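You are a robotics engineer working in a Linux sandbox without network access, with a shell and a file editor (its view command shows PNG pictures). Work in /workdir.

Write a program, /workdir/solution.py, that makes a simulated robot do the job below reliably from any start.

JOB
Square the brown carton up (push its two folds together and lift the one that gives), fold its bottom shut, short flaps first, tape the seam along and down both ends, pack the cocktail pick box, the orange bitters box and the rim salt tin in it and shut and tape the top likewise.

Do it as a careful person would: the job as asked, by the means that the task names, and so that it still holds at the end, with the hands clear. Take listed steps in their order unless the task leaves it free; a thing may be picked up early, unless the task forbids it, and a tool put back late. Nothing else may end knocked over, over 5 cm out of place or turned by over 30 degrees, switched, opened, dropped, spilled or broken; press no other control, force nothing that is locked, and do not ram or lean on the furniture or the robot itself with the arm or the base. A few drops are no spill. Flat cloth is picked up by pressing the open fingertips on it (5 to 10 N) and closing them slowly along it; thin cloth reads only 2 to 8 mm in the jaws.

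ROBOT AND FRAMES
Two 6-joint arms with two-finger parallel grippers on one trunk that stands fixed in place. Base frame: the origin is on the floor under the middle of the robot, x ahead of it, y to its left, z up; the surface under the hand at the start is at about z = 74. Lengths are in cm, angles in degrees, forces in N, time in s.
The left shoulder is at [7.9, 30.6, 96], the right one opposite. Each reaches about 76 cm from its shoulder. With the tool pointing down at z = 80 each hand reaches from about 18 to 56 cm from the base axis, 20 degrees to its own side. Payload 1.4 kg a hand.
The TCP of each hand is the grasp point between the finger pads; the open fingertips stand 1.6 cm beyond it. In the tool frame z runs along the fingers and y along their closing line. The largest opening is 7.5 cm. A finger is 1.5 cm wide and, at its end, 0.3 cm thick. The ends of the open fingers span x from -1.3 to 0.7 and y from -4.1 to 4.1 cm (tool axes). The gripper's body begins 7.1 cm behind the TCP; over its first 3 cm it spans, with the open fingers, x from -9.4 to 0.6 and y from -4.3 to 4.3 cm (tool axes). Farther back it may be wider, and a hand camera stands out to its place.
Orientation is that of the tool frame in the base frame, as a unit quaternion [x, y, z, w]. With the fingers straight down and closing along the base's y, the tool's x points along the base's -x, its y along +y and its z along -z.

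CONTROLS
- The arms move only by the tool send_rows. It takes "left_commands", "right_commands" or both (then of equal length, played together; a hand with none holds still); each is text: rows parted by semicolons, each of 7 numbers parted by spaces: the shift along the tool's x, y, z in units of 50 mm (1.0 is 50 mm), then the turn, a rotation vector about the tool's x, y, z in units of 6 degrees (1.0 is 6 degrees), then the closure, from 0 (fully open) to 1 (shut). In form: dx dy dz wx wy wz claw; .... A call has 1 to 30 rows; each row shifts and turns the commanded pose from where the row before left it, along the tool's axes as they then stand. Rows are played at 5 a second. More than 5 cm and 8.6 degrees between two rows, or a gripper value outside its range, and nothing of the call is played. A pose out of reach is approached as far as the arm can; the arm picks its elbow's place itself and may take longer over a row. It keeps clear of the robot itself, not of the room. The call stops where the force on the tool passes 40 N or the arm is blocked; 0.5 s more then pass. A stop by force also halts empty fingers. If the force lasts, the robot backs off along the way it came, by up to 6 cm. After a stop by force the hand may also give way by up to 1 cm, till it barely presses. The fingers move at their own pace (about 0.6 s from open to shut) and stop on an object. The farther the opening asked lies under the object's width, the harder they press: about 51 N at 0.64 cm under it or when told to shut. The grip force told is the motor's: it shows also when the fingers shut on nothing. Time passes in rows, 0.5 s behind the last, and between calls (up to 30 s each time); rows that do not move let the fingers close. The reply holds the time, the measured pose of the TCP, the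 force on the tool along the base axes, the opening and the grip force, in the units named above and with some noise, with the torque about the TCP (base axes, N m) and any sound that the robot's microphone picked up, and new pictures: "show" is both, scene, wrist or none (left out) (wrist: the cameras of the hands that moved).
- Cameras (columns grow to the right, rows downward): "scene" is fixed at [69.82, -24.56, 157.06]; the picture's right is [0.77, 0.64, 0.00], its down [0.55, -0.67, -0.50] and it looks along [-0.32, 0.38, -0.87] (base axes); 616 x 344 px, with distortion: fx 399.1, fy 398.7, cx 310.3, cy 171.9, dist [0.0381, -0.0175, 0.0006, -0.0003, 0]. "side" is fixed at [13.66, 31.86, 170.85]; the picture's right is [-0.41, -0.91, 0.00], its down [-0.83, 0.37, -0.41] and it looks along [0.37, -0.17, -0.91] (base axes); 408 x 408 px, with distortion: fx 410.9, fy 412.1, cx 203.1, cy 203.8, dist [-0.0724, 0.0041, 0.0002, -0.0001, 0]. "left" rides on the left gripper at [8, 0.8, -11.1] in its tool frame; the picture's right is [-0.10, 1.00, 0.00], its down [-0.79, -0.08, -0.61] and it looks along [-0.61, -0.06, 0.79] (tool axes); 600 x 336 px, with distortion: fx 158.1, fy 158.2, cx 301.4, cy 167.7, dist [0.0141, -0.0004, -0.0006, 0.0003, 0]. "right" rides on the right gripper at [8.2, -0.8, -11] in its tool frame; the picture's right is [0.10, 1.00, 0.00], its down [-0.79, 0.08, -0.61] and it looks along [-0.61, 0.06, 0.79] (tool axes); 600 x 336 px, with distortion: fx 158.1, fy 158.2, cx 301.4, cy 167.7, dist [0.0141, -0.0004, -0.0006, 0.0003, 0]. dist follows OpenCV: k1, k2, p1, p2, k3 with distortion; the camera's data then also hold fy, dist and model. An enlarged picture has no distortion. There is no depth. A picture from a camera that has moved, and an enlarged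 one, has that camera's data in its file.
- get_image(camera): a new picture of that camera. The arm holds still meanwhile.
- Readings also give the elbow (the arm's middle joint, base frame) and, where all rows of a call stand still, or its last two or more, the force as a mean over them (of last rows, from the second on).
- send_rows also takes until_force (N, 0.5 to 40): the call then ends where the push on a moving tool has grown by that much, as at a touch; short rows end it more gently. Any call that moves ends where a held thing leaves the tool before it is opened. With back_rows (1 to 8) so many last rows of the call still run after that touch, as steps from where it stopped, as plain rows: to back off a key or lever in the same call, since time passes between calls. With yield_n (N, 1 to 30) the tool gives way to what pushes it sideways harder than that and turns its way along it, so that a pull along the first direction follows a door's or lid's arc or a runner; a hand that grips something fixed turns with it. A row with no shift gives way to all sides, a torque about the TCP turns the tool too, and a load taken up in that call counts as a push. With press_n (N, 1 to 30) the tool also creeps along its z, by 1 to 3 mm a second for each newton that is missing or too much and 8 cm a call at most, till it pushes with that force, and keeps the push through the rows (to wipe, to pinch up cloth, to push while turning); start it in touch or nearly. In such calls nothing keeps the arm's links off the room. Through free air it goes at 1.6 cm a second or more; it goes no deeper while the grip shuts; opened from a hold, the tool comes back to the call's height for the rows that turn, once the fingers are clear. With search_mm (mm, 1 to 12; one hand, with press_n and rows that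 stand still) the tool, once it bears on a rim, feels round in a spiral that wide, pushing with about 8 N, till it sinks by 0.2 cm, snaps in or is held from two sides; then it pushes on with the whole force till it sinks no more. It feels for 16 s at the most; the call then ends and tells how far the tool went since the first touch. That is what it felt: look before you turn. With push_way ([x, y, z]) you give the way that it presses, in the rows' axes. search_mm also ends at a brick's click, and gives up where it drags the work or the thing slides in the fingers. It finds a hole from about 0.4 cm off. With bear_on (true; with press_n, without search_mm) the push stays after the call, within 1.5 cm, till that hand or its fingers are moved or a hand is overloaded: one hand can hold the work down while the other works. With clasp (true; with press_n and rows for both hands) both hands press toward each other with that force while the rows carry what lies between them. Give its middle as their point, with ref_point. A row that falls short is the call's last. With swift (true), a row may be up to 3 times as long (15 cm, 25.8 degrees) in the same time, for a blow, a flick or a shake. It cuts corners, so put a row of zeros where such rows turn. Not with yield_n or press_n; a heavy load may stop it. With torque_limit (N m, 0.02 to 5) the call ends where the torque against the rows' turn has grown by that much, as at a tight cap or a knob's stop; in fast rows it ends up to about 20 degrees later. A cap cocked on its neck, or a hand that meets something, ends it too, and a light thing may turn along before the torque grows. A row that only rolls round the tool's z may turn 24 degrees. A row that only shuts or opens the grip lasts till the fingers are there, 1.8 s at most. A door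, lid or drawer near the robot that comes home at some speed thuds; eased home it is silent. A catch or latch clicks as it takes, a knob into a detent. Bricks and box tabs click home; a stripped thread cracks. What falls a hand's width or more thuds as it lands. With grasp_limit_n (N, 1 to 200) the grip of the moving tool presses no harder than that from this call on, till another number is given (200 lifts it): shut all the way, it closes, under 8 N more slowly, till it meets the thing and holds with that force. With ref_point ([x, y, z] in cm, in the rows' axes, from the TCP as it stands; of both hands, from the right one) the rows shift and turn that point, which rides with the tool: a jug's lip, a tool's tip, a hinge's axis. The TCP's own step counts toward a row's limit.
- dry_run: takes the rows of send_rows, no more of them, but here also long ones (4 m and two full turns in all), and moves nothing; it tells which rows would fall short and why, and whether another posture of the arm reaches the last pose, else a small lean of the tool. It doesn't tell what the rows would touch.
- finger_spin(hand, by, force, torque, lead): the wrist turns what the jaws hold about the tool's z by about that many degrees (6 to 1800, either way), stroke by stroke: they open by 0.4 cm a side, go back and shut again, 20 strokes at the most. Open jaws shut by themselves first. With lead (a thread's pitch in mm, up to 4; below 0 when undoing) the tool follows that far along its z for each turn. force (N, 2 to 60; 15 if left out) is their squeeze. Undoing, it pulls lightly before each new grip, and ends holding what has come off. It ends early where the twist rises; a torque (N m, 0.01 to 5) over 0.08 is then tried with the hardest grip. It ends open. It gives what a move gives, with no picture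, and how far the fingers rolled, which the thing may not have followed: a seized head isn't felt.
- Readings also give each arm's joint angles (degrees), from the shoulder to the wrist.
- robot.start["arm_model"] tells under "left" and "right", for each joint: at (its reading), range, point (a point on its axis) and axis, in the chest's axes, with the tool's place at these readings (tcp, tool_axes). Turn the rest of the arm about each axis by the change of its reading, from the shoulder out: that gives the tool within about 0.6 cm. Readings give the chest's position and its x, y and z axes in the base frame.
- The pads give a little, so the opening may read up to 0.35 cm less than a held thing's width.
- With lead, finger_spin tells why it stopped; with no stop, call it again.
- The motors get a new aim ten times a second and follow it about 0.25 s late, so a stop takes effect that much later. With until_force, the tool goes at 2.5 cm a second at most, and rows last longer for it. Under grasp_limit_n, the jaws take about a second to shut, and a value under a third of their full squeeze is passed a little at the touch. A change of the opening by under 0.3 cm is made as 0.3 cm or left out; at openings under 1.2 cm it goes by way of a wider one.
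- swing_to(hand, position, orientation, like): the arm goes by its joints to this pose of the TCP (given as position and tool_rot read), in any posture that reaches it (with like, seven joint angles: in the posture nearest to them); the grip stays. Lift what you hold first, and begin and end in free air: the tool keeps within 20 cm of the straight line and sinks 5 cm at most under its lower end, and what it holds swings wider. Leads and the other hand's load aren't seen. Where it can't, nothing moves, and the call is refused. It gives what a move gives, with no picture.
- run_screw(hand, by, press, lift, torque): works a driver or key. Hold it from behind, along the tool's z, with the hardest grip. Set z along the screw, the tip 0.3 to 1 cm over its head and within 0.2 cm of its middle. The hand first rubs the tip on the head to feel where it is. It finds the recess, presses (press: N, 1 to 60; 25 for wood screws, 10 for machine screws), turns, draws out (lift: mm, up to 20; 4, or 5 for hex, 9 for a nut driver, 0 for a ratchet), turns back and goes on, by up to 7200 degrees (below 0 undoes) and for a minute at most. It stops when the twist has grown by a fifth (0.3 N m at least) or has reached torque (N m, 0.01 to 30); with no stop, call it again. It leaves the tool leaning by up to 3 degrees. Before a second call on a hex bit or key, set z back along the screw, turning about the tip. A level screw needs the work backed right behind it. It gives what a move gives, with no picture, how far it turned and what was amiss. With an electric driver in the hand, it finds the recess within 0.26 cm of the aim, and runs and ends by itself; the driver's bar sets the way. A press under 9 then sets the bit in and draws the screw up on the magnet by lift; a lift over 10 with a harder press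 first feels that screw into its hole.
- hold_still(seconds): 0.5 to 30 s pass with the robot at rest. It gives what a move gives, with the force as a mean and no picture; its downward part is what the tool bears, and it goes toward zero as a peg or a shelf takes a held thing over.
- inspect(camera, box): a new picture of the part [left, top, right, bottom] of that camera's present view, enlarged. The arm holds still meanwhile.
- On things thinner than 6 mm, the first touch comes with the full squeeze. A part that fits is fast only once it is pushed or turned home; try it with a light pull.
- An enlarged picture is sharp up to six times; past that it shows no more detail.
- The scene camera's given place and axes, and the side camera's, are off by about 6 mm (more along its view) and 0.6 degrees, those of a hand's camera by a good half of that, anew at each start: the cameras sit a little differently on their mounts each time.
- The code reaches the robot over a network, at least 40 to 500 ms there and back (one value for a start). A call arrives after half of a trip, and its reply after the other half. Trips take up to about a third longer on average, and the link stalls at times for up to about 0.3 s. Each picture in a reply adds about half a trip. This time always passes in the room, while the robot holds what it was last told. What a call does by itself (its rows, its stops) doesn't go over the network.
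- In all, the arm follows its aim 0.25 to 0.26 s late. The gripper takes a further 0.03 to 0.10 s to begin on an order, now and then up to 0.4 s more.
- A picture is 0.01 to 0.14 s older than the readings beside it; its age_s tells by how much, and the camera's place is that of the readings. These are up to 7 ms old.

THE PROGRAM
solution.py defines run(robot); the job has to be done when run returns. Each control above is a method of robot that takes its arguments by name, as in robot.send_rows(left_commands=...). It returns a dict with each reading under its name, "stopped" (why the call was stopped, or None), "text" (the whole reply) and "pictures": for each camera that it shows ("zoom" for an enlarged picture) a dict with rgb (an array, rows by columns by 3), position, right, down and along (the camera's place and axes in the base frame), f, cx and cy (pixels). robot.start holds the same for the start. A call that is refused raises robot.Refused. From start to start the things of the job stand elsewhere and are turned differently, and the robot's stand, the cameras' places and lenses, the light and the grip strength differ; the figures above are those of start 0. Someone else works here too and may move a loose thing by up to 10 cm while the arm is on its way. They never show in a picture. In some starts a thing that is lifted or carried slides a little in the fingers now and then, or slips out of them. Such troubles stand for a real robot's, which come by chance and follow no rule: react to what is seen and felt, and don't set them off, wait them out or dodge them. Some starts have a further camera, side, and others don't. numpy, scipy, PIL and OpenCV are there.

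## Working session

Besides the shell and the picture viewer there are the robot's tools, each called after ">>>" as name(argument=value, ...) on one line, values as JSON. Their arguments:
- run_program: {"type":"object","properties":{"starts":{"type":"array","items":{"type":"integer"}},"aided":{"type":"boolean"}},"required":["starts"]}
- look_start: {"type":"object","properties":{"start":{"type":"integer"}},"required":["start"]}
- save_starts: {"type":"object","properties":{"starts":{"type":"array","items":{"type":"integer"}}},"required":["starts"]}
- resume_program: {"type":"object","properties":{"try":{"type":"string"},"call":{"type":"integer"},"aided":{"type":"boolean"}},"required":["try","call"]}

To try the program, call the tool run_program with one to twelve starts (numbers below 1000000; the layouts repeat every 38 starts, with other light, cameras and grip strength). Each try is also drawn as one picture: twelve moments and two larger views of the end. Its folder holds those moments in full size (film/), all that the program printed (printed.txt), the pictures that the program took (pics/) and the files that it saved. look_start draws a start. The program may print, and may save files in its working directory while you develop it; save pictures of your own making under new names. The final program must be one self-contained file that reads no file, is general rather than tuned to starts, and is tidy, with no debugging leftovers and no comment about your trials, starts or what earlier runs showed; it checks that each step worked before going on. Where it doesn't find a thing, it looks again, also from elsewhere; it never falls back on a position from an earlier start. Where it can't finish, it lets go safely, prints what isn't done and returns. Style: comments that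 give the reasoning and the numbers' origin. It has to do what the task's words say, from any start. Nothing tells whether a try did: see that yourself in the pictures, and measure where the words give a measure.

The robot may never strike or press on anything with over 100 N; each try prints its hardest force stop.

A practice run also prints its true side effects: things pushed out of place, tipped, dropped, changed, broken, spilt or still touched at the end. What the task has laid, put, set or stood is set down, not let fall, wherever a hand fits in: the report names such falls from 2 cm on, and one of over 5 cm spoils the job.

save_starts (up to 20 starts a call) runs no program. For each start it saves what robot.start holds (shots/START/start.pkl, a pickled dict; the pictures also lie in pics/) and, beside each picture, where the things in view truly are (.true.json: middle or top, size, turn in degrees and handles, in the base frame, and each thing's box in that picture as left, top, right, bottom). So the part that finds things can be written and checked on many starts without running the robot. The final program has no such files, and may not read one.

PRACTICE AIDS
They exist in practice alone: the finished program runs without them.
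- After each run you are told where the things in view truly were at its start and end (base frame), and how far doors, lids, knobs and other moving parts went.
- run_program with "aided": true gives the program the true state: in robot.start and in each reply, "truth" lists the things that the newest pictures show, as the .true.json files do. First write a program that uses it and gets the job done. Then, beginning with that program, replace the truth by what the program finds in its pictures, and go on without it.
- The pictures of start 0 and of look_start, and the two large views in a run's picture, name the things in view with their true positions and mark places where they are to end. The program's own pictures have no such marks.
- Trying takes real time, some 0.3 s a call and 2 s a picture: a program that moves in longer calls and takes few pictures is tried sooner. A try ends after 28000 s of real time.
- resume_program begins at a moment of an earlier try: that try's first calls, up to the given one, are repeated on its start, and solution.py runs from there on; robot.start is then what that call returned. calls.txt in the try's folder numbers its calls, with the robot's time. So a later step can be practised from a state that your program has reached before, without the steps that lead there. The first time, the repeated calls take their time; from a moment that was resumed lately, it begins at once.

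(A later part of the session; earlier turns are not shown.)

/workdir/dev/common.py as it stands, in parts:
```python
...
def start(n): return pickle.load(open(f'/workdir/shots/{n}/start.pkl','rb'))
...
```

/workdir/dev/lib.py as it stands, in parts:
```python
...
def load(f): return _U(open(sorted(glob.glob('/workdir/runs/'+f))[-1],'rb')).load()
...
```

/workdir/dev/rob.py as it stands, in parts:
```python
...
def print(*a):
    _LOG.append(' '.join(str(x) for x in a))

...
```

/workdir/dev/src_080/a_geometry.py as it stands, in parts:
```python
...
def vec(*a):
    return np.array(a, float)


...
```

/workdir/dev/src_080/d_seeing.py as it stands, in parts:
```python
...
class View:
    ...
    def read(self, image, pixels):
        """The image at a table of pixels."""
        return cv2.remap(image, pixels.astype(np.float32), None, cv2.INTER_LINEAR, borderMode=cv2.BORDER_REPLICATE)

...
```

```bash
cd /workdir/dev && ./W 080_start40 98 140; ./W 080_start49 120 135;  cat ../src/k_fold.py
```

```text
98 look [1.9 7.3 7.3 7.3 2.9 1.6 2.8 1.4] [-1.6 6.5] 90.53 0.4 |C 37.5 3.7 74.2 y -76.0 t 0 W 90
98 == s2 fold its bottom shut 161s cpu 12
98 carry it 1.00 
105 |C 37.2 4.8 74.3 y -76.0 t 0 W 81
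107 |C 28.6 2.4 86.6 y -64.0 t 90 W 72
113 look [ 9.4 1.3 -0.5 -0.5 -0.5 0.6 -0.5 -0.5] [0.8 0.7] 66.88 0.3 |C 30.2 3.1 86.6 y -60.0 t 90 W 67
113 position 0.25 0.33 (([44., 0.]), 120, 120)
113 fold it 0.25 
122 follow 2 [0.2 0. ] [0.2 0. ] |C 30.2 2.7 86.6 y -60.0 t 90 W 68
123 follow 3 [0.4 0.4] [0.2 0.4] |C 30.1 2.4 86.6 y -59.0 t 90 W 68
124 follow 4 [0.6 1.1] [0.2 0.7] |C 30.1 2.2 86.6 y -57.0 t 90 W 68
125 follow 5 [0.6 2.3] [0.2 1. ] |C 30.1 2.2 86.6 y -57.0 t 90 W 68
126 follow 6 [0.5 3.4] [0.2 1.4] |C 30.1 2.2 86.6 y -57.0 t 90 W 68
127 follow 7 [1. 4.2] [0. 1.7] |C 30.2 1.6 86.6 y -58.0 t 90 W 84
128 follow 8 [0.6 2.3] [0.2 1.8] |C 30.1 1.6 86.6 y -58.0 t 90 W 83
129 follow 9 [0.7 1.8] [0.4 1.8] |C 29.6 1.3 86.6 y -58.0 t 90 W 83
130 follow 10 [1.2 3.1] [0.3 1.8] |C 29.3 1.1 86.6 y -58.0 t 90 W 83
131 BLOCKED stopped in row 2 (left hand): the force on the tool passed its limit at 53 N (the readings are from after th
134 mend left [0.2 0.2 1.1] [-0.6 -0.7 1.2]
140 look [7.1 6.1 7.3 7. 5.8 7.2] [-1.6 -2.1] 84.82 [36.9] 0.4 |C 29.8 -1.3 86.6 y -57.0 t 90 W 85
140 fold it 0.70 
120 follow 3 [0.4 0.3] [0.1 0.2] |C 27.7 -0.4 86.6 y -61.0 t 90 W 68
121 follow 4 [0.7 0.6] [0.2 0.4] |C 27.5 -0.6 86.6 y -59.0 t 90 W 67
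122 follow 5 [0.7 2. ] [0.3 0.8] |C 27.6 -0.7 86.6 y -59.0 t 90 W 67
123 follow 6 [0.6 3.2] [0.3 1.4] |C 27.6 -0.8 86.6 y -59.0 t 90 W 67
124 follow 7 [1. 4.3] [0.1 1.9] |C 27.6 -1.2 86.6 y -60.0 t 90 W 84
125 follow 8 [0.6 2.5] [0.1 2. ] |C 27.5 -1.3 86.6 y -60.0 t 90 W 82
126 follow 9 [0.8 2.1] [0.2 1.9] |C 27.2 -1.4 86.6 y -60.0 t 90 W 82
127 follow 10 [1.2 3.7] [0.2 1.8] |C 27.0 -1.6 86.6 y -60.0 t 90 W 83
128 BLOCKED stopped in row 2 (left hand): the force on the tool passed its limit at 52 N (the readings are from after th
131 mend left [0.2 0.2 1.1] [-0.6 -2. 0.6]


# ---------------------------------------------------------------- folding
# These strokes are laid out at a flap's hinge, with x pointing into the carton and z up.

# The shut fingers are a pyramid. These are its edges, from the tip.
RIDGES = np.array([(x, y, -3.9) for x in (0, -4.4) for y in (-1.4, 1.4)])
CREASE = (35, 22, 35, 22)  # N cm that hold a flap shut
OVERLAP = 2.2  # how far from a flap's edge it is touched
LEVEL, CREASED, DUCKED = 93, 156, 112  # how far a long flap is folded, a short one, and one that is held down under a long one
LETTING_GO = 3  # the number of steps in which a fold ends


def hinge_frame(flap, opening=90):
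    return wall_frame(flap, opening) @ shift(0, 0, HINGE[flap])


def folded(folds, flap, fold):
    return [fold if i == flap else other for i, other in enumerate(folds)]


def springs_to(depth):
    """Where a flap comes to rest after it has been held at that angle for some seconds."""
    return .6 * depth


def leaning(turn):
    """How far the fingers' foremost ridge leans toward +x."""
    ridges = at(turn, RIDGES)
    return angle(ridges[..., 0], ridges[..., 2]).max(-1)


def folding(flap, depth, opening, upper, lower, places=(-3, 0, 3)):
    """The strokes that fold a flap down to depth degrees: one for the flap, one that backs the opposite wall.

    The finger leans over a long flap's edge, for a level push would tip the carton over the other hand.
    Far past level, the jaws straddle the wall and nip the flap against it.
    """
    start, rest, straddle = min(upper[flap], 0), springs_to(depth), depth > 135
    folds = [start, start, *np.linspace(start, depth, int((depth - start) / 13) + 2), max(rest, 80), rest, rest]
    if straddle:
        lean, last, pitch, flip, y = choices((-25, 0, 25, 45), (-8, 0, 8), range(-48, 49, 12), (90, 270), (-4.5, -2, 0, 2, 4.5))
        upright = rx(pitch) @ rz(flip) @ DOWN
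    else:
        upright = any_way((8, 22, 36, 50, 65))
        way, lean, y = choices(range(len(upright)), (-25, 0, 25), places)
        upright, last = upright[way.astype(int)], 0
    hinge, opposite, tools, widths, forces = hinge_frame(flap, opening), hinge_frame(flap - 2, opening), [], [], []
    for step, fold in enumerate(folds):
        pushing, off = 1 < step < len(folds) - LETTING_GO, 2.2 * (step in (0, 1, len(folds) - 1))
        share = np.interp(fold, (20, 80), (0, 1)) if step < len(folds) - LETTING_GO else 1
        turn = ry(share * last + (1 - share) * lean) @ upright
        # A ridge that leans over the flap meets its edge before the tip meets its face.
        slope = 90 - np.clip(leaning(turn), fold, max(fold, 80))
        x, _, z = at(ry(fold), (-.3, 0, FLAP)) + at(ry(max(fold, 30)), -off * EX)
        widths.append(straddle * np.interp(fold, (100, 130, 165), (6.6, 4.4, 1.3)))
        overlap = np.interp(fold, (100, 155), (OVERLAP, 4))
        x, z = x - overlap * cos(slope), z - overlap * sin(slope)
        inner = np.sign(turn[:, 0, 1]) * widths[-1] / 2
        tools.append(hinge @ tips_at(x, y, z, turn) @ shift(0, -inner, 0))
        forces.append(pushing * CREASE[flap] * min(.2 + (fold - start) / 70, 1) / (FLAP - overlap) * at(ry(fold), EX))
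    scenes = [carton_model(opening, folded(upper, flap, fold), lower) for fold in folds]
    over = straddle | (np.abs(leaning(ry(lean) @ upright) - 39) < 16)
    push = Stroke(table_of(tools)[over], scenes, widths, forces @ hinge[:3, :3].T, touching=6, lines=(y - np.median(y))[over],
                  liking=(-np.abs(y) / 40 - np.abs(last) / 80 - np.abs(lean) / 400)[over])
    (turns, liking), offs = gripping_turns(), [2.5] + (len(folds) - 2) * [.5] + [2.5]
    way, y = choices(range(len(turns)), np.unique(y))
    back = Stroke(table_of([opposite @ tips_at(-off, -y, -1.7, turns[way.astype(int)]) for off in offs]), scenes, lines=y,
                  liking=liking[way.astype(int)], forces=np.outer(np.maximum(np.array(forces)[:, 0], 0), opposite[:3, 0]))
    return push, back


def ducking(flap, y, back):
    """Back the wall opposite a long flap with one finger, while the other holds down the short flap at y."""
    pitch, lean, yaw, flip = choices(range(20, 71, 7), (-20, -10, 0, 10), (-20, -10, 0, 10, 20), (90, 270))
    turn = ry(lean) @ rz(yaw) @ rx(np.sign(y) * pitch) @ rz(flip) @ DOWN
    steep = leaning(rz(np.sign(y) * 90) @ turn) < 71  # or the finger would come to rest on the short flap's hinge
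    stages = np.array([0, 1] + (len(back.scenes) - 4) * [2] + [1, 0])  # straight down at last, or the carton is dragged along
    low = HINGE[1] - HINGE[0] + at(ry(DUCKED), (-.3, 0, 10.7 - abs(y)))[2]
    tools = [hinge_frame(flap - 2) @ tips_at(*tip, turn) @ shift(0, -2 * np.sign(turn[:, 0, 1]), 0)
             for tip in ((2, -1.7 * y, 3.5), (2.4, -y, 2), (3.2, -y, low))]
    return Stroke(table_of(tools)[steep][:, stages], back.scenes, 4., back.forces - np.outer(stages == 2, 6 * EZ),
                  touching=7, slack=.3, liking=(-np.abs(lean) / 60 - np.abs(yaw) / 100)[steep])


def pinning(flap, scenes):
    """Press a long flap shut, and with it the short ones. The carton is then held by its friction on the table."""
    turn = any_way((8, 22, 36, 50))
    turn = turn[leaning(turn) < 36]
    folds = np.array([28, 65] + (len(scenes) - 4) * [90] + [65, 28])
    return Stroke(table_of([hinge_frame(flap) @ tips_at(*at(ry(fold), (-.5, 0, 4)), turn) for fold in folds]), scenes,
                  forces=np.outer(np.interp(folds, (55, 90), (0, 13)), -EZ), touching=4)


def either_way(bench, strokes, frame):
    """The merit of the best plans for two strokes, whichever hand takes which, and those plans."""
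    return max([both_plans(bench, strokes[::way], frame) for way in (1, -1)], key=liked)


def fold_planner(bench, flap, depth):
    """Over the tall goods, short flap 3 cannot be creased far enough to stay down by itself."""
    if flap % 2 or not bench.packed:
        push, back = folding(flap, depth, **bench.folds)
    elif is_down(bench, flap - 2, LEVEL):
        push, back = folding(flap, depth, **bench.folds, places=[0])
        back = pinning(flap - 2, back.scenes)
    else:
        y = 7.2 * (1 - flap)
        push, back = folding(flap, depth, 90, folded(bench.folds["upper"], 3, DUCKED), SHUT, [.9 * y])
        back = ducking(flap, y, back)
    return lambda frame: either_way(bench, (push, back), frame)


def is_down(bench, flap, depth):
    return bench.folds["upper"][flap] > min(springs_to(depth) - 14, 50)  # lower down, its angle hardly shows


def fold_down(bench, flap, depth):
    """Fold a flap, and tell whether it has stayed down."""
    plans = begin(bench, position(bench, lambda bench: fold_planner(bench, flap, depth)), "fold it")
    doubt = .1
    with bench.attempt(plans):
        bench.play(plans, STEPS[:2])
        bench.follow(plans, STEPS[2:-LETTING_GO])
        bench.rig.robot.hold_still(seconds=7)  # the crease sets with time
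        note(ctruth())
        doubt = -.05
        bench.play(plans, STEPS[-LETTING_GO:])
    upper = bench.folds["upper"]
    kept = upper if flap % 2 else np.maximum(upper, (0, 88, 0, 88))  # a long flap keeps the short ones down
    set_carton(bench, upper=folded(upper, flap, 3))
    look(bench, [flap], 6, [dict(upper=folded(kept, flap, springs_to(depth)), doubt=doubt), dict(upper=folded(upper, flap, 25), doubt=0)])
    return upright(bench) and is_down(bench, flap, depth)


def fold_pair(bench, depths):
    """Fold two opposite flaps to their depths, the handier one first."""
    tight = 2 * (bench.folds["opening"] < 90)  # the long flap toward which short flap 1 is skewed
    flaps = sorted(depths, key=lambda flap: (flap == tight) / 2 - fold_planner(bench, flap, depths[flap])(bench.poses[CARTON])[0])
    return all(fold_down(bench, flap, depths[flap]) for flap in flaps)


def fold_shut(bench):
    """The long flaps jam on short ones that stand up at all, so these are creased as far as the goods allow."""
    for _ in range(5):
        stand_up(bench)
        short, upper = {1: 150, 3: 116} if bench.packed else {1: CREASED, 3: CREASED}, bench.folds["upper"]
        covered = max(upper[::2]) > 12 and all(is_down(bench, *fold) for fold in short.items())
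        if covered or fold_pair(bench, short):
            if fold_pair(bench, {flap: LEVEL for flap in (0, 2) if not is_down(bench, flap, LEVEL)}):
                return
    raise Trouble("a flap does not stay folded")


def turn_over(bench):
    if bench.folds["lower"] == OPEN:
        set_carton(bench, bench.poses[CARTON] @ ry(180), opening=180 - bench.folds["opening"], upper=OPEN, lower=SHUT)
    stand_up(bench)
```

```bash
cd /workdir/dev && cat ../src/i_carton.py; for d in ../runs/080_* ../runs/079_*; do awk '/== s2/{f=1} f&&/ look /{l=$0} f&&/fold it/{print l; exit}' $d/log.txt | grep -o 'W [0-9]*' | tr '\n' ' '; awk '/== s2/{f=1} /== s3/{exit} f&&/BLOCKED/{printf "B"} f&&/fold it/{printf "f"}' $d/log.txt; echo -n "; "; done
```

```text
# ---------------------------------------------------------------- keeping track of the carton

def set_carton(bench, frame=None, **folds):
    """Note where the carton is and how it is folded (the arguments of carton_model)."""
    bench.folds.update(folds)
    bench.models[CARTON] = carton_model(**bench.folds)
    if frame is not None:
        bench.poses[CARTON] = frame


def turn_frame(bench, turn):
    """Count the carton's walls from its other side, if the turn is 180 degrees."""
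    set_carton(bench, bench.poses[CARTON] @ rz(turn), upper=np.roll(bench.folds["upper"], turn // 90))


def pictures(bench):
    return [bench.rig.view(camera) for camera in (*bench.rig.seats, *HANDS)]


def look(bench, flaps=(), skew=1., alternatives=()):
    """Find the carton anew, with the angles of these upper flaps; skew is the doubt about its squareness.

    The alternatives are other ways in which it may stand or be folded. A flap seen against the
    carton has no outline, so an alternative has to match clearly better than what is expected.
    """
    views, others, results = pictures(bench), bench.solids(CARTON), []
    spread = [2, 2, 8, skew] + [10 if i in flaps else .01 for i in range(4)]

    def try_out(frame, opening, upper, lower, doubt=.05):
        x, share, count = fit(lambda x: moved(slid(frame, x), carton_model(opening + x[3], upper + x[4:], lower)),
                              spread, views, others)
        results.append((share * (count > 40) - doubt, slid(frame, x), dict(opening=opening + x[3], upper=upper + x[4:], lower=lower)))

    states = [{"frame": bench.poses[CARTON], **bench.folds, **change} for change in (dict(doubt=0), *alternatives)]
    for state in states:
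        try_out(**state)
    sheared = [] if braced(bench) or upright(bench) else [states[0] | way | dict(doubt=.05) for way in shears(bench)]
    toppled = [states[0] | dict(frame=resting(bench, bench.poses[CARTON] @ turned(turn)), doubt=.12) for turn in quarter_turns(bench)]
    for state in states + sheared + toppled:
        if max(map(first, results)) < .55:
            level = pose(r=state["frame"][:3, :3])
            model = moved(level, carton_model(state["opening"], state["upper"], state["lower"]))
            for guess in guesses(model, views, place(state["frame"]), 22, range(-88, 89, 8), others):
                try_out(**state | dict(frame=guess @ level))
    if flaps:  # every fold gets its turn in the place that was found
        found = max(results, key=first)[1]
        for state in states:
            try_out(**state | dict(frame=found))
    share, frame, folds = max(results, key=first)
    note('look', vec(*map(first, results)) * 10, (place(frame) - place(bench.poses[CARTON]))[:2], folds['opening'], folds['upper'][list(flaps)], cerr(frame, folds['opening']))
    if share < .35:
        raise Trouble("the carton does not look as it should")
    set_carton(bench, frame, **folds)
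    return views


def lowest(frames, points):
    return at(frames, points)[..., 2].min(-1)


def resting(bench, frame):
    return shift(0, 0, TABLE - lowest(frame, edge_points(bench.models[CARTON]))) @ frame


def quarter_turns(bench):
    """The rotation vectors, in the carton's frame, that lay it on each of its upright faces."""
    up, inward = bench.poses[CARTON][2, :3], [EZ, -EZ] + [wall_frame(i, bench.folds["opening"])[:3, 0] for i in range(4)]
    return [unit(np.cross(way, up)) * np.degrees(np.arccos(way @ up)) for way in inward if abs(way @ up) < .5]


def opened(bench, frame, opening):
    """The lying carton's frame once it has opened that far, with its lower wall where it is."""
    return frame @ pose(ahead_of_middle(bench.folds["opening"]) - ahead_of_middle(opening))


def shears(bench):
    return [dict(frame=opened(bench, bench.poses[CARTON], opening), opening=opening) for opening in (88, 75, 101, 60, 42, 24, 7)]


def upright(bench):
    return bench.poses[CARTON][2, 2] > .5


def braced(bench):
    """Until flaps are folded in, a few newtons shear the carton."""
    return max(*bench.folds["upper"], *bench.folds["lower"]) > 60


def spots(bench, frame, turns):
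    """Places where the carton, level as in this frame and turned by the turns, stands free; roomy and near ones first."""
    for room, turns in ((2, turns), (1, turns), (1, turns[1:] - np.diff(turns) / 2)):
        x, y, turn = choices(np.arange(20, 63, 1.5 * room), np.arange(-45, 46, 1.5 * room), turns)
        frames = shift(x, y, frame[2, 3]) @ rz(turn) @ pose(r=frame[:3, :3])
        frames = frames[np.argsort(norm(place(frames) - place(frame)) + np.abs(wrap(turn)) / 8)]
        frames = frames[steady(bench, frames)]
        yield from frames[carton_room(bench, frames) > room]


def steady(bench, frames):
    return gaps(at(frames, edge_points(bench.models[CARTON][:4])[::4]), bench.off_table).min(-1) > 0


def carton_room(bench, frames, model=None):
    return gaps(at(frames, edge_points(model or bench.models[CARTON])[::5]), bench.solids(CARTON) + bench.walls + TRUNK).min(-1)


def best_of(candidates, judges, good=.85):
    """The candidate whose worst merit is highest, and that merit. The longer the search, the less counts as good."""
    best, judges = (None, ENOUGH), list(judges)
    for tried, candidate in enumerate(candidates):
        worst = 1
        for judge in judges:
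            worst = min(worst, judge(candidate))
            if worst <= best[1]:
                judges.insert(0, judges.pop(judges.index(judge)))  # it is likely to turn down the next one too
                break
        else:
            best = candidate, worst
        if best[1] >= max(good - tried / 4000, ENOUGH + .1):
            break
    return best


def best_plan(bench, hand, stroke, frames, things=(CARTON,)):
    """The merit of the hand's best plan, and that plan in a list."""
    plans = bench.plans(hand, stroke, frames, things)[:1]
    return plans[0].merit if plans else -1, plans


def both_plans(bench, strokes, frames, things=(CARTON,), most=60):
    """The merit of the best plans for the left and the right hand's stroke, and those plans."""
    right = bench.plans(RIGHT, strokes[1], frames, things, most)
    return best_pair(right and bench.plans(LEFT, strokes[0], frames, things, most), right)


def begin(bench, planner, what, **doubts):
    """Bring the hands to the carton, and see that it has stayed put meanwhile. Returns their plans."""
    for _ in range(3):
        frame = bench.poses[CARTON]
        merit, plans = planner(frame)
        if not plans:
            raise Trouble(f"the hands cannot get at the carton to {what}")
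        note(what, merit, [plan.hand for plan in plans])
        bench.ready(*plans)
        look(bench, **doubts)
        change = bench.poses[CARTON] @ inv(frame)
        if max(norm(place(change @ t) - place(t)) for _, t in moved(frame, bench.models[CARTON])) < 1.2:
            for plan in plans:
                plan.frames = change @ plan.frames
            return plans
        bench.back_out([plan.hand for plan in plans])
    raise Trouble("the carton does not stay put")


# ---------------------------------------------------------------- carrying the carton

CARRYING = np.array([0, 1] + 11 * [2] + [1, 0])  # step by step: clear of the carton, at it, holding it


def tips_at(x, y, z, turn):
    """The tool, turned so, with the fingertips at that point."""
    return shift(x, y, z) @ turn @ pose(-TIP)


@functools.cache
def gripping_turns():
    """The turns in which shut fingers hold on a wall whose normal is x, and how they are liked.

    The pads grip it head on, and the fingers' backs at a flat angle. In between, the smooth nails slide on it.
    Always a single corner touches, about which the carton can swing.
    """
    around, slant, toward = np.hstack([choices(range(0, 360, 30), [13], [toward for toward in range(0, 360, 30) if toward % 90]),
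                                       choices(range(0, 360, 12), (48, 55, 62), (65, 115, 245, 295))])
    return rx(around) @ ry(slant - 90) @ rz(toward) @ DOWN, (slant < 45) / 15 - np.abs(slant - 55) / 1000


def pinch(bench, wall, point, scenes):
    """Press a wall, level with the point. From about 15 N on, the tips dig into the card and the wrists give way sideways."""
    (turns, liking), frame = gripping_turns(), wall_frame(wall, bench.folds["opening"])
    across = unit(place(frame))
    touch = place(frame) + point - across * (point @ frame[:3, 0]) / (across @ frame[:3, 0])
    force = (7 if braced(bench) else 4.5) + 1.2 * len(bench.packed)
    tools = [pose(touch, frame[:3, :3]) @ tips_at(-gap, 0, 0, turns) for gap in (2.5, .35, .35)]
    return Stroke(table_of(tools)[:, CARRYING], scenes, forces=np.outer(CARRYING == 2, -force * across), liking=liking)


def carrier(bench, turn=np.zeros(3)):
    """The planner for carrying the carton between both hands from one frame to another.

    It is pinched toward the side that is to be on top, so that its own weight swings it by the
    turn. Friction stops the swing short; so the carton lands as if it rolled over an edge.
    """
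    model, points = bench.models[CARTON], edge_points(bench.models[CARTON])
    before, after, beyond_ = (bench.poses[CARTON] @ turned(np.outer((0, 1, 1.07 if braced(bench) else 1.03), turn)))[:, 2, :3]
    point = beyond_ * (4.8, 7.5, 3.3)
    swings = pose(point) @ turned(-np.outer(np.interp(range(len(CARRYING)), (3, 9), (1, 0)), turn)) @ pose(-point)
    walls = [wall for wall in range(4) if np.abs([before, after] @ wall_frame(wall, bench.folds["opening"])[:3, 0]).max() < .5]
    pinches = {wall: pinch(bench, wall, point, [moved(swing, model) for swing in swings]) for wall in walls}

    def plan(start, goal):
        held, back = start @ inv(swings[0]), start[:3, :3] @ after * (1, 1, 0)
        way = np.concatenate([[held], between(held, pose(3.5 * back) @ goal, 7)])
        for height in (1.5, 7):
            lifted = shift(0, 0, np.maximum.accumulate(TABLE + height - lowest(way @ swings[3:-4], points))) @ way
            if carton_room(bench, lifted @ swings[3:-4]).min() > min(1, carton_room(bench, start) - .1):
                landing = pose(2.5 * back + 1.5 * EZ) @ goal
                frames = np.concatenate([3 * [held], lifted, [landing], 3 * [shift(0, 0, -.15) @ goal]])
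                return max([both_plans(bench, (pinches[wall], pinches[(wall + 2) % 4]), frames) for wall in walls], key=liked)
        return -1, ()
    return plan


def ease(bench, plans):
    """Pushing along their fingers, the hands are so stiff that a few millimetres too many double the pinch."""
    wanted = norm(plans[0].forces()[2])
    felt = -np.mean([bench.rig.force(plan.hand) @ unit(plan.forces()[2]) for plan in plans]) - 3  # less the joints' friction
    for plan in plans:
        plan.extra_force = plan.forces() * min(1 - felt / wanted, 0)


def carry(bench, planner):
    plans = begin(bench, planner, "carry it")
    with bench.attempt(plans):
        bench.play(plans, STEPS[:3], speed=3)
        ease(bench, plans)
        note(ctruth())
        bench.play(plans, STEPS[3:-3], speed=7)
        note(ctruth())
        bench.play(plans, STEPS[-3:-2], speed=4)
        bench.play(plans, STEPS[-2:], speed=4)
    left_behind = [dict(frame=bench.poses[CARTON])] if braced(bench) or upright(bench) else shears(bench)
    set_carton(bench, resting(bench, plans[0].frames[-1]))
    look(bench, skew=5, alternatives=left_behind)


def next_stop(bench, carrying, goal):
    """Where the wrists cannot turn the carton as far as the goal in one go, it is set down on the way."""
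    frame = bench.poses[CARTON]
    legs = [lambda stop: carrying(frame, stop)[0], lambda stop: carrying(stop, goal)[0]]
    if legs[0](goal) > .3:
        return goal
    stops = list(itertools.islice(spots(bench, between(frame, goal, 2)[0], np.arange(-40, 41, 5)), 1500))
    stop, _ = best_of(stops, legs, .6)
    return best_of(stops, legs[:1], FAIR)[0] if stop is None else stop


def best_spot(bench, judges, turns, good):
    """The place for the carton that the judges like best, and its merit. A tight one is sought ever more finely."""
    goal, merit = best_of(spots(bench, bench.poses[CARTON], turns), judges, good)
    for step in (1, .7, .4):
        if goal is not None and merit < good:
            near = np.array([slid(goal, step * vec(*x)) for x in itertools.product((0, -1, 1), (0, -1, 1), (0, -4, 4))])
            goal, merit = best_of(near[steady(bench, near) & (carton_room(bench, near) > 1)], judges, good)
    return goal, merit


def position(bench, planning):
    """Unless a step can be done where the carton is, carry it to where it can. planning(bench) is its planner."""
    goal = None
    for _ in range(7):
        frame, planner, carrying = bench.poses[CARTON], planning(bench), carrier(bench)
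        if (merit := planner(frame)[0]) > FAIR:
            break
        if goal is None or norm(goal[2] - frame[2]) > .1:  # it may have fallen over on the way
            judges = [lambda goal: planner(goal)[0], lambda goal: carrying(goal, goal)[0] + .2]
            goal, better = best_spot(bench, judges, np.arange(-90, 91, 10), .7)
        note('position', merit, better, goal is not None and (place(goal)[:2], round(heading(goal, 1)), round(heading(frame, 1))))
        if goal is None or better < merit + .1 or (stop := next_stop(bench, carrying, goal)) is None:
            break
        carry(bench, lambda start: carrying(start, stop))
        goal = None if stop is goal else goal
    return planning(bench)


def tipping(bench):
    """The planner for a quarter turn that raises the end which is to be shut; about the carton's length, if that does it."""
    frame = bench.poses[CARTON]
    turns = [turn for turn in quarter_turns(bench) if (frame @ turned(turn) - frame)[2, 2] > .5]
    carriers = [(turned(turn), carrier(bench, turn)) for turn in [turn for turn in turns if abs(turn[1]) > 45] or turns]

    def plan(start):
        goals = [(carrying, resting(bench, start @ turn)) for turn, carrying in carriers]
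        return max([carrying(start, goal) for carrying, goal in goals if steady(bench, goal) and carton_room(bench, goal) > 1],
                   key=liked, default=(-1, ()))
    return plan


def stand_up(bench):
    for _ in range(6):
        if upright(bench):
            return
        carry(bench, position(bench, tipping))
    raise Trouble("the carton does not stand up")
fffff; fffff; ffBffff; fffff; fffff; fffff; ffBffff; ffBffff; fffff; ffBffff; fffff; fffff; fffffBf; fffff; fffff; ; fffff; fffff; fffff; fffff; fffffBf; fffffBf; fffff; fffffff; 
```

View /workdir/runs/080_start51/film.png

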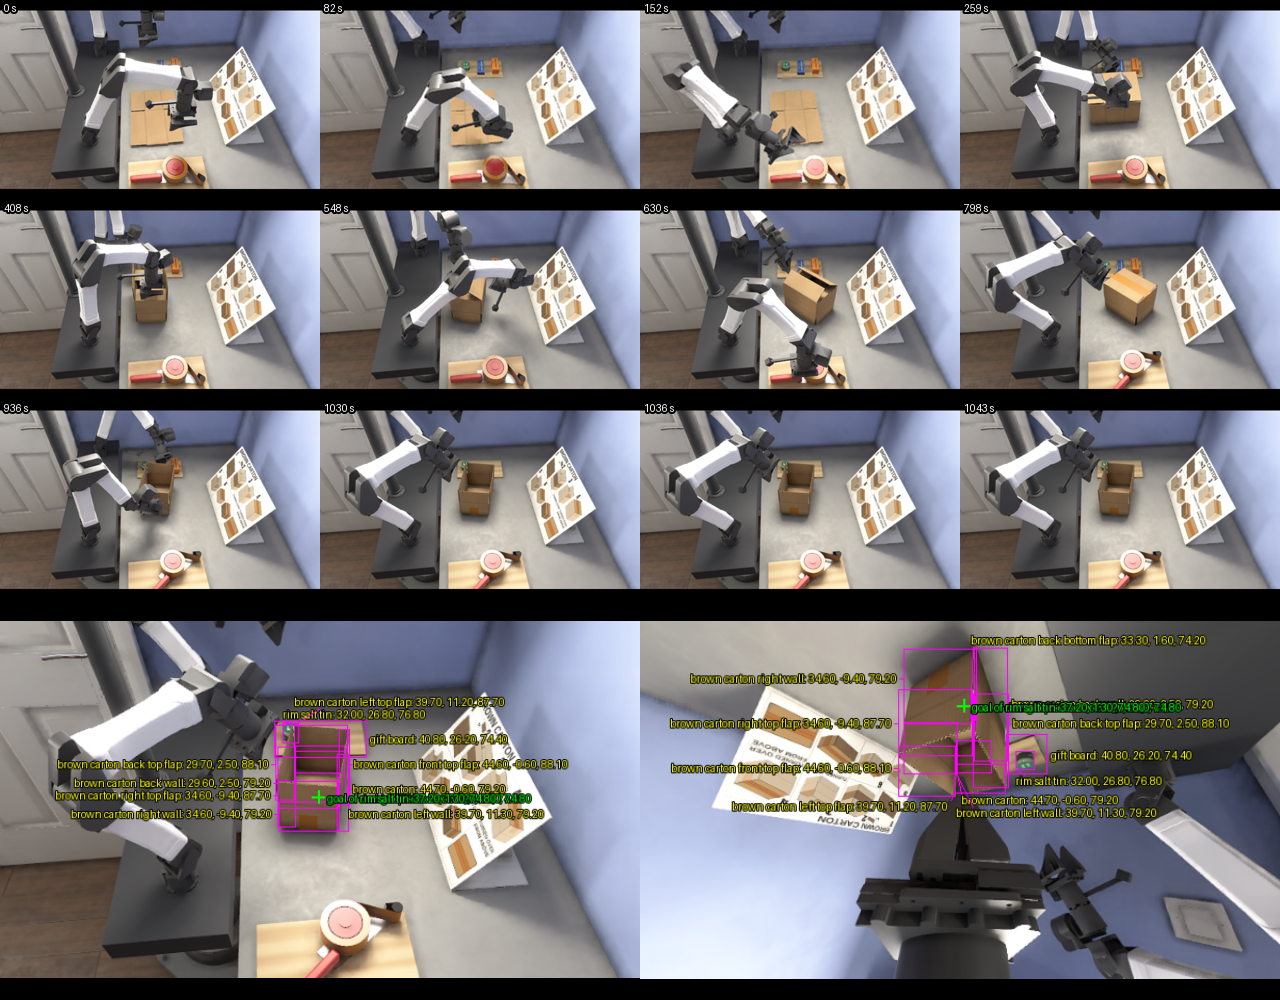

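```bash
cd /workdir/dev && ./K 080_start51 423 430 "orange bitters box" left | cut -c1-200; grep -l "left the tool" ../runs/07[5-9]*/log.txt ../runs/080*/log.txt; grep -h "left the tool\|has slipped\|missed the" ../runs/07[5-9]*/log.txt ../runs/080*/log.txt | cut -c1-220; for d in ../runs/080_* ../runs/079_*; do ./G $(basename $d) 300 | awk '/== s2/{f=1} f&&/ look /{l=$0} f&&/fold it/{print l; exit}' | grep -o 'W [0-9]*' | tr '\n' ' '; done; cat ../runs/080_start51/printed.txt | tail -3
```

```text
424 50.5,28.2,81.4 z 0.0,0.0,-1.0 y 1.0,-0.1,0.0 F-1,1,0 w 6.61 0.1 T 50.3,25.6,76.9 y-94.0 t0  
425 50.4,28.2,76.6 z 0.0,0.0,-1.0 y 1.0,-0.1,0.0 F0,-1,1 w 6.61 0.1 T 50.3,25.6,76.9 y-94.0 t0  
426 50.4,28.2,76.4 z 0.0,0.0,-1.0 y 1.0,-0.1,0.0 F0,0,0 w 3.95 14.7 T 50.2,25.6,76.9 y-94.0 t0  
427 50.5,28.3,81.3 z 0.0,0.0,-1.0 y 1.0,-0.1,-0.0 F3,0,-2 w 3.95 14.8 T 50.4,25.6,81.8 y-94.0 t0  
428 50.4,28.3,81.3 z 0.0,0.0,-1.0 y 1.0,-0.1,-0.0 F3,0,-1 w 3.95 14.5 T 50.3,25.6,81.8 y-94.0 t0  
429 41.8,11.8,97.8 z 0.2,-0.2,-1.0 y -0.3,0.9,-0.2 F-1,0,-1 w 1.6 0.0 T 42.3,13.5,76.0 y-10.0 t90 row 28 (left hand): the held thing thud
430 41.9,11.9,97.8 z 0.2,-0.2,-1.0 y -0.3,0.9,-0.2 F0,0,-1 w 0.0 41.0 T 42.3,13.5,76.0 y-10.0 t90  
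../runs/075_start29/log.txt
../runs/075_start31/log.txt
../runs/078_start33/log.txt
../runs/078_start36/log.txt
../runs/078_start37/log.txt
../runs/079_start63/log.txt
../runs/080_start51/log.txt
427 MISHAP Blocked('stopped in row 17 (left hand): the held thing left the tool; the commanded pose is now the measured one') drive:806 < move:787 < go:1007 < set_down:2014 < transfer:2046 < within_reach:2074 < put_in:22
407 MISHAP Blocked('stopped in row 8 (left hand): the held thing left the tool; the commanded pose is now the measured one') drive:806 < move:787 < take:1993 < put_in:2282
427 MISHAP Blocked('stopped in row 11 (left hand): the held thing left the tool; the commanded pose is now the measured one') drive:806 < move:787 < go:1007 < lower_in:2292 < put_in:2312
697 MISHAP Blocked('stopped in row 8 (right hand): the held thing left the tool; the commanded pose is now the measured one') drive:806 < move:787 < take:2001 < transfer:2053 < put_gun_back:2225
408 MISHAP Blocked('stopped in row 6 (left hand): the held thing left the tool; the commanded pose is now the measured one') drive:806 < move:787 < go:1007 < lower_in:2292 < put_in:2312
562 MISHAP Trouble('the fingers have missed the orange bitters box') take:2031 < transfer:2087 < within_reach:2119 < lower_in:2325 < put_in:2349
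577 MISHAP Trouble('the fingers have missed the orange bitters box') take:2031 < transfer:2087 < within_reach:2119 < lower_in:2325 < put_in:2349
526 MISHAP Trouble('the fingers have missed the orange bitters box') take:2031 < transfer:2087 < within_reach:2119 < lower_in:2325 < put_in:2349
542 MISHAP Trouble('the fingers have missed the orange bitters box') take:2031 < transfer:2087 < within_reach:2119 < lower_in:2325 < put_in:2349
558 MISHAP Trouble('the fingers have missed the orange bitters box') take:2031 < transfer:2087 < within_reach:2119 < lower_in:2325 < put_in:2349
573 MISHAP Trouble('the fingers have missed the orange bitters box') take:2031 < transfer:2087 < within_reach:2119 < lower_in:2325 < put_in:2349
573 GAVE UP pack the orange bitters box the fingers have missed the orange bitters box
554 MISHAP Blocked('stopped in row 11 (left hand): the held thing left the tool; the commanded pose is now the measured one') drive:807 < move:788 < go:1010 < lower_in:2329 < put_in:2349
449 MISHAP Trouble('the fingers have missed the orange bitters box') take:2031 < transfer:2087 < within_reach:2119 < lower_in:2325 < put_in:2349
464 MISHAP Trouble('the fingers have missed the orange bitters box') take:2031 < transfer:2087 < within_reach:2119 < lower_in:2325 < put_in:2349
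479 MISHAP Trouble('the fingers have missed the orange bitters box') take:2031 < transfer:2087 < within_reach:2119 < lower_in:2325 < put_in:2349
494 MISHAP Trouble('the fingers have missed the orange bitters box') take:2031 < transfer:2087 < within_reach:2119 < lower_in:2325 < put_in:2349
494 GAVE UP pack the orange bitters box the fingers have missed the orange bitters box
458 MISHAP Trouble('the fingers have missed the orange bitters box') take:2031 < transfer:2087 < within_reach:2119 < lower_in:2325 < put_in:2349
474 MISHAP Trouble('the fingers have missed the orange bitters box') take:2031 < transfer:2087 < within_reach:2119 < lower_in:2325 < put_in:2349
489 MISHAP Trouble('the fingers have missed the orange bitters box') take:2031 < transfer:2087 < within_reach:2119 < lower_in:2325 < put_in:2349
504 MISHAP Trouble('the fingers have missed the orange bitters box') take:2031 < transfer:2087 < within_reach:2119 < lower_in:2325 < put_in:2349
504 GAVE UP pack the orange bitters box the fingers have missed the orange bitters box
429 MISHAP Blocked('stopped in row 28 (left hand): the held thing left the tool; the commanded pose is now the measured one') drive:807 < move:788 < go:1012 < lower_in:2401 < put_in:2421
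```

```bash
cd /workdir/dev && cat > t58.py <<'E'
import re
from lib import *
for d in sorted(glob.glob('/workdir/runs/07[5-9]*')+glob.glob('/workdir/runs/08*')):
    try: L=open(d+'/log.txt').read()
    except: continue
    m=re.search(r'(\d+) MISHAP.*\((\w+) hand\): the held',L)
    if not m: continue
    n,h=int(m[1]),m[2];name=re.findall(r'take ([a-z ]+) \d',L[:m.start()])[-1];print(d[-11:],name,'take no',len(re.findall(r'\d take ',L[:m.start()])))
    calls,_=pickle.load(open(d+'/calls.pkl','rb'))
    for j,k,r in calls:
        if n-3<=j<=n and k=='send_rows':
            T=[t for t in r.get('truth',[]) if name in t['name'] and 'goal' not in t['name']]
            print('  ',j,r['time'],r[h+'_position'],r[h+'_width'],r[h+'_gripper_force'],(np.round(T[0]['centre']-vec(*r[h+'_position']),1),T[0].get('tilt')) if T else '')
E
python3 t58.py
```

```text
075_start29 orange bitters box take no 5
   424 880.4 [55.35, 28.96, 77.84] 6.63 0.1 (array([-0.6, -1.1, -0.9]), 0)
   425 883.8 [55.43, 28.9, 77.63] 3.93 13.2 (array([-0.6, -0.9, -0.7]), 0)
   426 886.0 [55.4, 28.95, 82.43] 3.93 12.9 (array([-0.4, -0.9, -0.9]), 1)
   427 891.6 [55.12, 32.4, 82.58] 0.66 0.1 (array([ 0.1, -1.1, -5.7]), 0)
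075_start31 orange bitters box take no 4
   404 815.3 [30.95, 41.94, 82.9] 6.63 0.1 (array([-1.1, -0.8, -6. ]), 0)
   405 817.3 [30.89, 41.99, 78.02] 6.63 0.1 (array([-1.1, -0.9, -1.1]), 0)
   406 820.7 [30.83, 41.97, 77.96] 3.93 12.6 (array([-0.9, -0.8, -1.1]), 0)
   407 822.7 [30.79, 41.86, 82.87] 2.94 0.1 (array([-0.9, -0.6, -6. ]), 0)
078_start33 orange bitters box take no 4
   424 843.1 [38.08, 39.1, 78.17] 6.59 0.1 (array([-0.2,  0.9, -1.3]), 0)
   425 846.5 [38.04, 39.08, 78.04] 3.94 13.6 (array([-0. ,  0.9, -1.1]), 0)
   426 848.7 [38.05, 39.07, 82.94] 3.94 13.0 (array([-0.1,  0.9, -1.2]), 0)
   427 852.1 [38.98, 37.54, 87.03] 1.72 0.0 (array([  0.1,   1.1, -10.1]), 0)
078_start36 tape gun take no 9
   694 1368.5 [46.43, -38.73, 82.37] 4.79 0.0 (array([ 0.1,  4.9, -8. ]), 0)
   695 1370.5 [46.42, -38.76, 77.49] 4.79 0.0 (array([ 0.1,  5. , -3.1]), 0)
   696 1372.3 [46.4, -38.79, 77.48] 2.17 54.1 (array([ 0.1,  5. , -3.1]), 0)
   697 1374.3 [46.59, -38.71, 82.43] 0.0 40.1 (array([-0.1,  4.9, -8. ]), 0)
078_start37 cocktail pick box take no 4
   405 845.4 [40.92, 48.34, 76.41] 7.13 0.0 (array([-0.9,  1. , -1.3]), 0)
   406 848.9 [40.96, 48.44, 76.3] 4.42 12.3 (array([-1. ,  0.8, -1.2]), 0)
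   407 851.2 [40.94, 48.38, 81.14] 4.42 12.6 (array([-1. ,  0.8, -1.2]), 0)
   408 853.4 [45.98, 37.33, 89.45] 2.81 0.1 (array([ -3.3,   7. , -13.8]), 5)
079_start63 orange bitters box take no 5
   551 1310.5 [48.27, 34.9, 78.67] 6.61 0.1 (array([ 1. , -2.4, -1.8]), 0)
   552 1314.2 [48.19, 34.87, 78.48] 3.93 13.7 (array([ 1.1, -2.3, -1.6]), 0)
   553 1316.6 [48.16, 34.84, 83.29] 3.93 13.8 (array([ 1.1, -2.3, -1.7]), 0)
   554 1320.3 [52.36, 30.7, 98.5] 1.7 0.0 (array([  3.6,   0. , -21.6]), 0)
080_start51 orange bitters box take no 4
   426 1007.2 [50.51, 27.97, 77.51] 3.95 14.7 (array([-0.3, -2.4, -0.6]), 0)
   427 1009.6 [50.65, 28.12, 82.45] 3.95 14.8 (array([-0.2, -2.5, -0.7]), 0)
   428 1015.1 [50.64, 28.12, 82.45] 3.95 14.5 (array([-0.3, -2.5, -0.7]), 0)
   429 1022.3 [41.84, 12.17, 99.27] 1.6 0.0 (array([  0.5,   1.3, -23.3]), 90)
```

```bash
cd /workdir/dev && for d in ../runs/080_* ../runs/079_*; do awk '/== s2/{f=1} f&&/follow 2/{print; exit}' $d/log.txt | grep -o '|C.*' | cut -c20-50 | grep -o 'W[^b]*' | tr '\n' ' '; awk '/== s2/{f=1} /== s3/{exit} f&&/BLOCKED/{printf "B"}' $d/log.txt; echo -n ";"; done; grep -m1 "follow 2" ../runs/080_start40/log.txt; cat ../src/j_square.py
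```

```text
W 90  ;W 88  ;W 68  B;W 78  ;W 90  ;W 87  ;W 66  B;W 68  B;W 85  ;W 67  B;W 83  ;W 88  ;W 80  B;W 87  ;W 96  ;;W 86  ;W 92  ;W 72  ;W 79  ;W 88  B;W 80  B;W 95  ;W 90  ;122 follow 2 [0.2 0. ] [0.2 0. ] |C 30.2 2.7 86.6 y -60.0 t 90 W 68 b 0 0 0 0 t 0 0 -1 1


# ---------------------------------------------------------------- squaring up
# These strokes are laid out on the table under the carton's lower long wall, with y along the
# flat carton. Its left fold lies on the table; the right one stands 0.6 cm off it, and gives.

RIGHT_CREASE = vec(0, -10.5, THICK)
BLUNT, STOP = 48, 135  # from which opening on a fold is too blunt to wedge in open jaws, and how far the carton opens
FEELING, SETTING, RELEASE = 1, 7, 4  # the step that feels the table, the steps that set the tips in the folds, and those of letting go
TIP_CORNERS = np.array([(x, y, 0) for x in (-.6, .6) for y in (-.3, .3)])
SIDE = {LEFT: 1, RIGHT: -1}
LEADING = {hand: TIP + (.6, -.3 * SIDE[hand], 0) for hand in HANDS}


def in_the_fold(hand, y, z, yaw, pitch, lean, roll=0):
    """The tool with a corner of its tip in the middle of a fold."""
    side = SIDE[hand]
    return shift(0, y, z) @ ry(pitch) @ rz(side * yaw) @ rx(-side * lean) @ DOWN @ rz(-side * roll) @ pose(-LEADING[hand])


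def folds_at(opening):
    """Where the folds are, as (y, z). Past square, the carton rocks up on its right crease."""
    left = RIGHT_CREASE + at(rx(max(opening - 90, 0)), 21 * EY)
    right = RIGHT_CREASE + at(rx(-min(opening, 90)), -15 * EY)
    return left[1:], right[1:]


def pointed_turns(hand):
    """The turns in which one corner of the tip leads, and the others leave room for the groove of the fold as it turns."""
    turns = np.array(choices(range(-30, 61, 15), range(-75, 31, 15), (28, 36, 45, 55), range(-30, 61, 15)))
    _, y, z = at(in_the_fold(hand, 0, 0, *turns), TIP + TIP_CORNERS).T
    behind, ridges = SIDE[hand] * y, at(in_the_fold(hand, 0, 0, *turns), RIDGES)
    pointed = (np.sort(behind, 0)[1] > .15) & (angle(SIDE[hand] * ridges[..., 1], ridges[..., 2]).min(1) > 16)
    return turns[:, pointed & (z.min(0) > -.4) & ((z + {LEFT: 1.2, RIGHT: .7}[hand] * behind).min(0) > -.01)]


def forked_turns():
    """The turns in which the right hand's open fingers are one above the other, the upper one a little ahead."""
    turns = np.array(choices((-15, 10, 30, 50), range(-45, 16, 15), (48, 58, 68), (-25, 0, 25, 50)))
    x, y, z = in_the_fold(RIGHT, 0, 0, *turns)[:, :3, 1].T
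    return turns[:, (np.abs(x) < .45) & (np.abs(angle(y, z) - 28) < 12)]


def stages(start):
    return [opening for opening in (10, 20, 35, 50, 70, 90, 105, 120, STOP) if opening > start + 3]


@functools.cache
def squeeze(hand, start, higher):
    """Push on the folds, lift the right one, and follow the folds as they near each other.

    The flat walls are only 0.3 cm out of line, so it gives only to a hard push just between its two
    layers. The right tip is set so much higher than its fold should be. Once that has given, it is lifted ahead
    of its arc, so that the carton hangs between the tips and both push straight into their grooves.
    Heights up to 0 count from touching the table. A blunt right fold is taken by the open jaws.
    The creases spring back by a third, so the carton is pressed to its stop.
    """
    forked, openings = start >= BLUNT, SETTING * [start] + stages(start) + [120, 105, 90, 90]
    lefts, rights = np.array([folds_at(opening) for opening in openings]).transpose(1, 0, 2)
    pushes = np.interp(openings, (10, 20, 35, 120, STOP), (np.interp(start, (3, 8), (24, 13)), 10, 6, 5, 10))
    pushes[:SETTING - 1], pushes[-RELEASE:] = (0, 0, 0, 0, 0, 1), 0
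    lefts[-1], rights[-1] = (13.5, 3), (-14, 17.5)
    lefts[:SETTING] = [(11.7, 3), (11.7, -1.1), (11.7, .9), (11.1, .9)] + 3 * [(11, 0)]
    if forked:
        rights += [(np.interp(opening, (50, 70, 90), (1.8, .9, .3)), -.6) for opening in openings]
        rights[:5] += np.outer((5, 5, 5, 3, 1.5), (-cos(start / 2), sin(start / 2)))
    else:
        rights[:, 1] += np.interp(openings, (start + 8, start + 18, 70, 90), (0, 1, 1.2, 0))
        rights[:SETTING] = [(-26.7, 3), (-26.7, -1.1)] + [rights[0] + (y, higher) for y in (-1.2, -.8, -.5, 1, .5)]
    turns = forked_turns() if forked and hand == RIGHT else pointed_turns(hand)
    floor = -at(in_the_fold(hand, 0, 0, *turns), TIP + TIP_CORNERS)[..., 2].min(1)
    table, tools, scenes, forces = pose(ahead_of_middle(start)) @ inv(LYING), [], [], []
    for opening, push, *tips in zip(openings, pushes, lefts, rights):
        mine, other = tips[::SIDE[hand]]
        z = mine[1] + floor if mine[1] <= 0 else np.maximum(mine[1], floor + .15)  # a tip that is pushed along the table jams
        tools.append(table @ in_the_fold(hand, mine[0], z, *turns))
        rocked = pose(RIGHT_CREASE) @ rx(max(opening - 90, 0)) @ pose(-RIGHT_CREASE)
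        scenes.append(moved(table @ rocked @ LYING @ pose(-ahead_of_middle(opening)), carton_model(opening)))
        bearing = .2 * (mine[1] <= 0) * EZ  # on the table, lest the tip ride up
        forces.append(push * (vec(0, *unit(other - mine)) - bearing) @ LYING[:3, :3])
    return Stroke(table_of(tools), scenes, 2.6 * (forked and hand == RIGHT), forces, LEADING[hand], 4 + 2 * forked,
                  turns[1] / 300 - turns[3] / 300 - np.abs(turns[2] - 45) / 100)


def feel_table(bench, plans):
    """Correct the plans by the height at which their fingertips seem to be when they touch the table."""
    probes = aloft = [copy.copy(plan) for plan in plans]
    for rise in [1.7] + 7 * [-.21]:
        for probe in aloft:
            probe.frames = shift(0, 0, rise) @ probe.frames
        if aloft:
            bench.play(probes, [FEELING], speed=4)
        aloft = [probe for probe in aloft if bench.rig.force(probe.hand)[2] < 7]  # the joints' friction shows as up to 4 N
    for plan in plans:
        error = lowest(bench.rig.tool(plan.hand), TIP + TIP_CORNERS) + bench.rig.force(plan.hand)[2] / 200 - TABLE  # the links give
        note('felt', plan.hand, error, bench.rig.reply[plan.hand + '_ft_force'])
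        if abs(error) > .9:
            raise Blocked("a fingertip does not meet the table where it should")
        plan.frames = shift(0, 0, error) @ plan.frames


@functools.cache
def drag(hand, opening):
    """The pads at the fingers' ends press the carton flat, and take it along."""
    turn, clear = any_way([13]), 3.5 + 15 * sin(opening)
    way, x, y = choices(range(len(turn)), (-9, -4, 0, 4, 9), (6, 13))
    heights = np.array([clear] + 8 * [.9] + [clear])
    return Stroke(table_of([inv(LYING) @ tips_at(x, SIDE[hand] * y, z, turn[way.astype(int)]) for z in heights]),
                  len(heights) * [carton_model(2)], forces=np.outer(-7 * (heights < 2), LYING[2, :3]), liking=(y - np.abs(x)) / 60)


def gape(bench):
    """The carton's opening, for planning. It comes pressed flat to 2 degrees."""
    return 2 if bench.folds["opening"] < 3 else min(bench.folds["opening"], 90)


def squeezing(bench, frame, higher=0.):
    merit, plans = both_plans(bench, [squeeze(hand, gape(bench), higher) for hand in HANDS], frame)
    room = min(carton_room(bench, opened(bench, frame, opening), carton_model(opening)) for opening in (45, 90))
    return min(merit, room / 1.5), plans


def dragging(bench, start, goal):
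    way = between(start, goal, 7)
    if carton_room(bench, way).min() < min(.8, carton_room(bench, start) - .1):
        return -1, ()
    return both_plans(bench, [drag(hand, gape(bench)) for hand in HANDS], np.concatenate([[start, start], way, [goal]]))


def slide_clear(bench):
    """Slide the carton to where both hands can get at its folds, if they cannot here."""
    for _ in range(3):
        frame = bench.poses[CARTON]
        if (merit := squeezing(bench, frame)[0]) > FAIR:
            return
        judges = [lambda goal: squeezing(bench, goal)[0], lambda goal: dragging(bench, frame, goal)[0] + .2]
        goal, better = best_spot(bench, judges, np.arange(-50, 51, 10), .85)
        note('slide', merit, better, place(frame), goal is not None and (place(goal), wrap(heading(goal, 1) - heading(frame, 1))))
        if goal is None or better < merit + .15:
            return
        plans = begin(bench, lambda start: dragging(bench, start, goal), "slide it")
        with bench.attempt(plans):
            bench.play(plans, STEPS[:2], speed=4)
            bench.follow(plans, STEPS[2:-1])
            bench.play(plans, STEPS[-2:])
        set_carton(bench, plans[0].frames[-1])
        look(bench, skew=bench.folds["opening"] / 2, alternatives=[dict(frame=frame)])


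def has_opened(bench, opening):
    """Tell whether the carton is seen to be about that far open between the tips."""
    def model(x):
        return moved(opened(bench, bench.poses[CARTON], opening + x[6]) @ nudge(x), carton_model(opening + x[6]))

    x, share, _ = fit(model, (1, 2, 2, 5, 4, 4, 8), pictures(bench), bench.solids(CARTON), (2.5, 1.5, .8, .4, .3))
    note('opened', opening, share, x, ctruth())
    return share > .4 and norm(x[3:] - (0, 0, 0, 5)) < 10  # the tips press it 5 degrees beyond their aim


def open_out(bench, higher, seconds):
    """One try at squeezing the lying carton open. If it rises as one plate or a tip slips off, it is lowered again."""
    halts = [(step, opening) for step, opening in enumerate(stages(gape(bench)), SETTING) if opening in (35, 70, STOP)]
    plans = begin(bench, lambda frame: squeezing(bench, frame, higher), "square it up", skew=.01)
    with bench.attempt(plans):
        feel_table(bench, [plan for plan in plans if not plan.stroke.widths.any()])
        for (done, _), (step, opening) in itertools.pairwise([(FEELING, 0)] + halts):
            bench.play(plans, STEPS[done + 1:step + 1], speed=4.5)
            if opening < STOP and not has_opened(bench, opening):
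                bench.play(plans, [*range(step, FEELING, -1), 0], speed=4)
                break
        else:
            bench.rig.robot.hold_still(seconds=seconds)  # the creases set with time
            note(ctruth())
            bench.play(plans, STEPS[-RELEASE:], speed=7)
    look(bench, skew=10, alternatives=shears(bench))


def square_up(bench):
    seconds = 3
    for higher in (.15, .3, 0, .15, -.15, .45, 0, -.3):
        if bench.folds["opening"] < 50:
            slide_clear(bench)
        open_out(bench, higher, seconds)
        if bench.folds["opening"] > 80:
            return
        if bench.folds["opening"] > 65:
            seconds = min(3 * seconds, 30)
    raise Trouble("the carton does not open")
```

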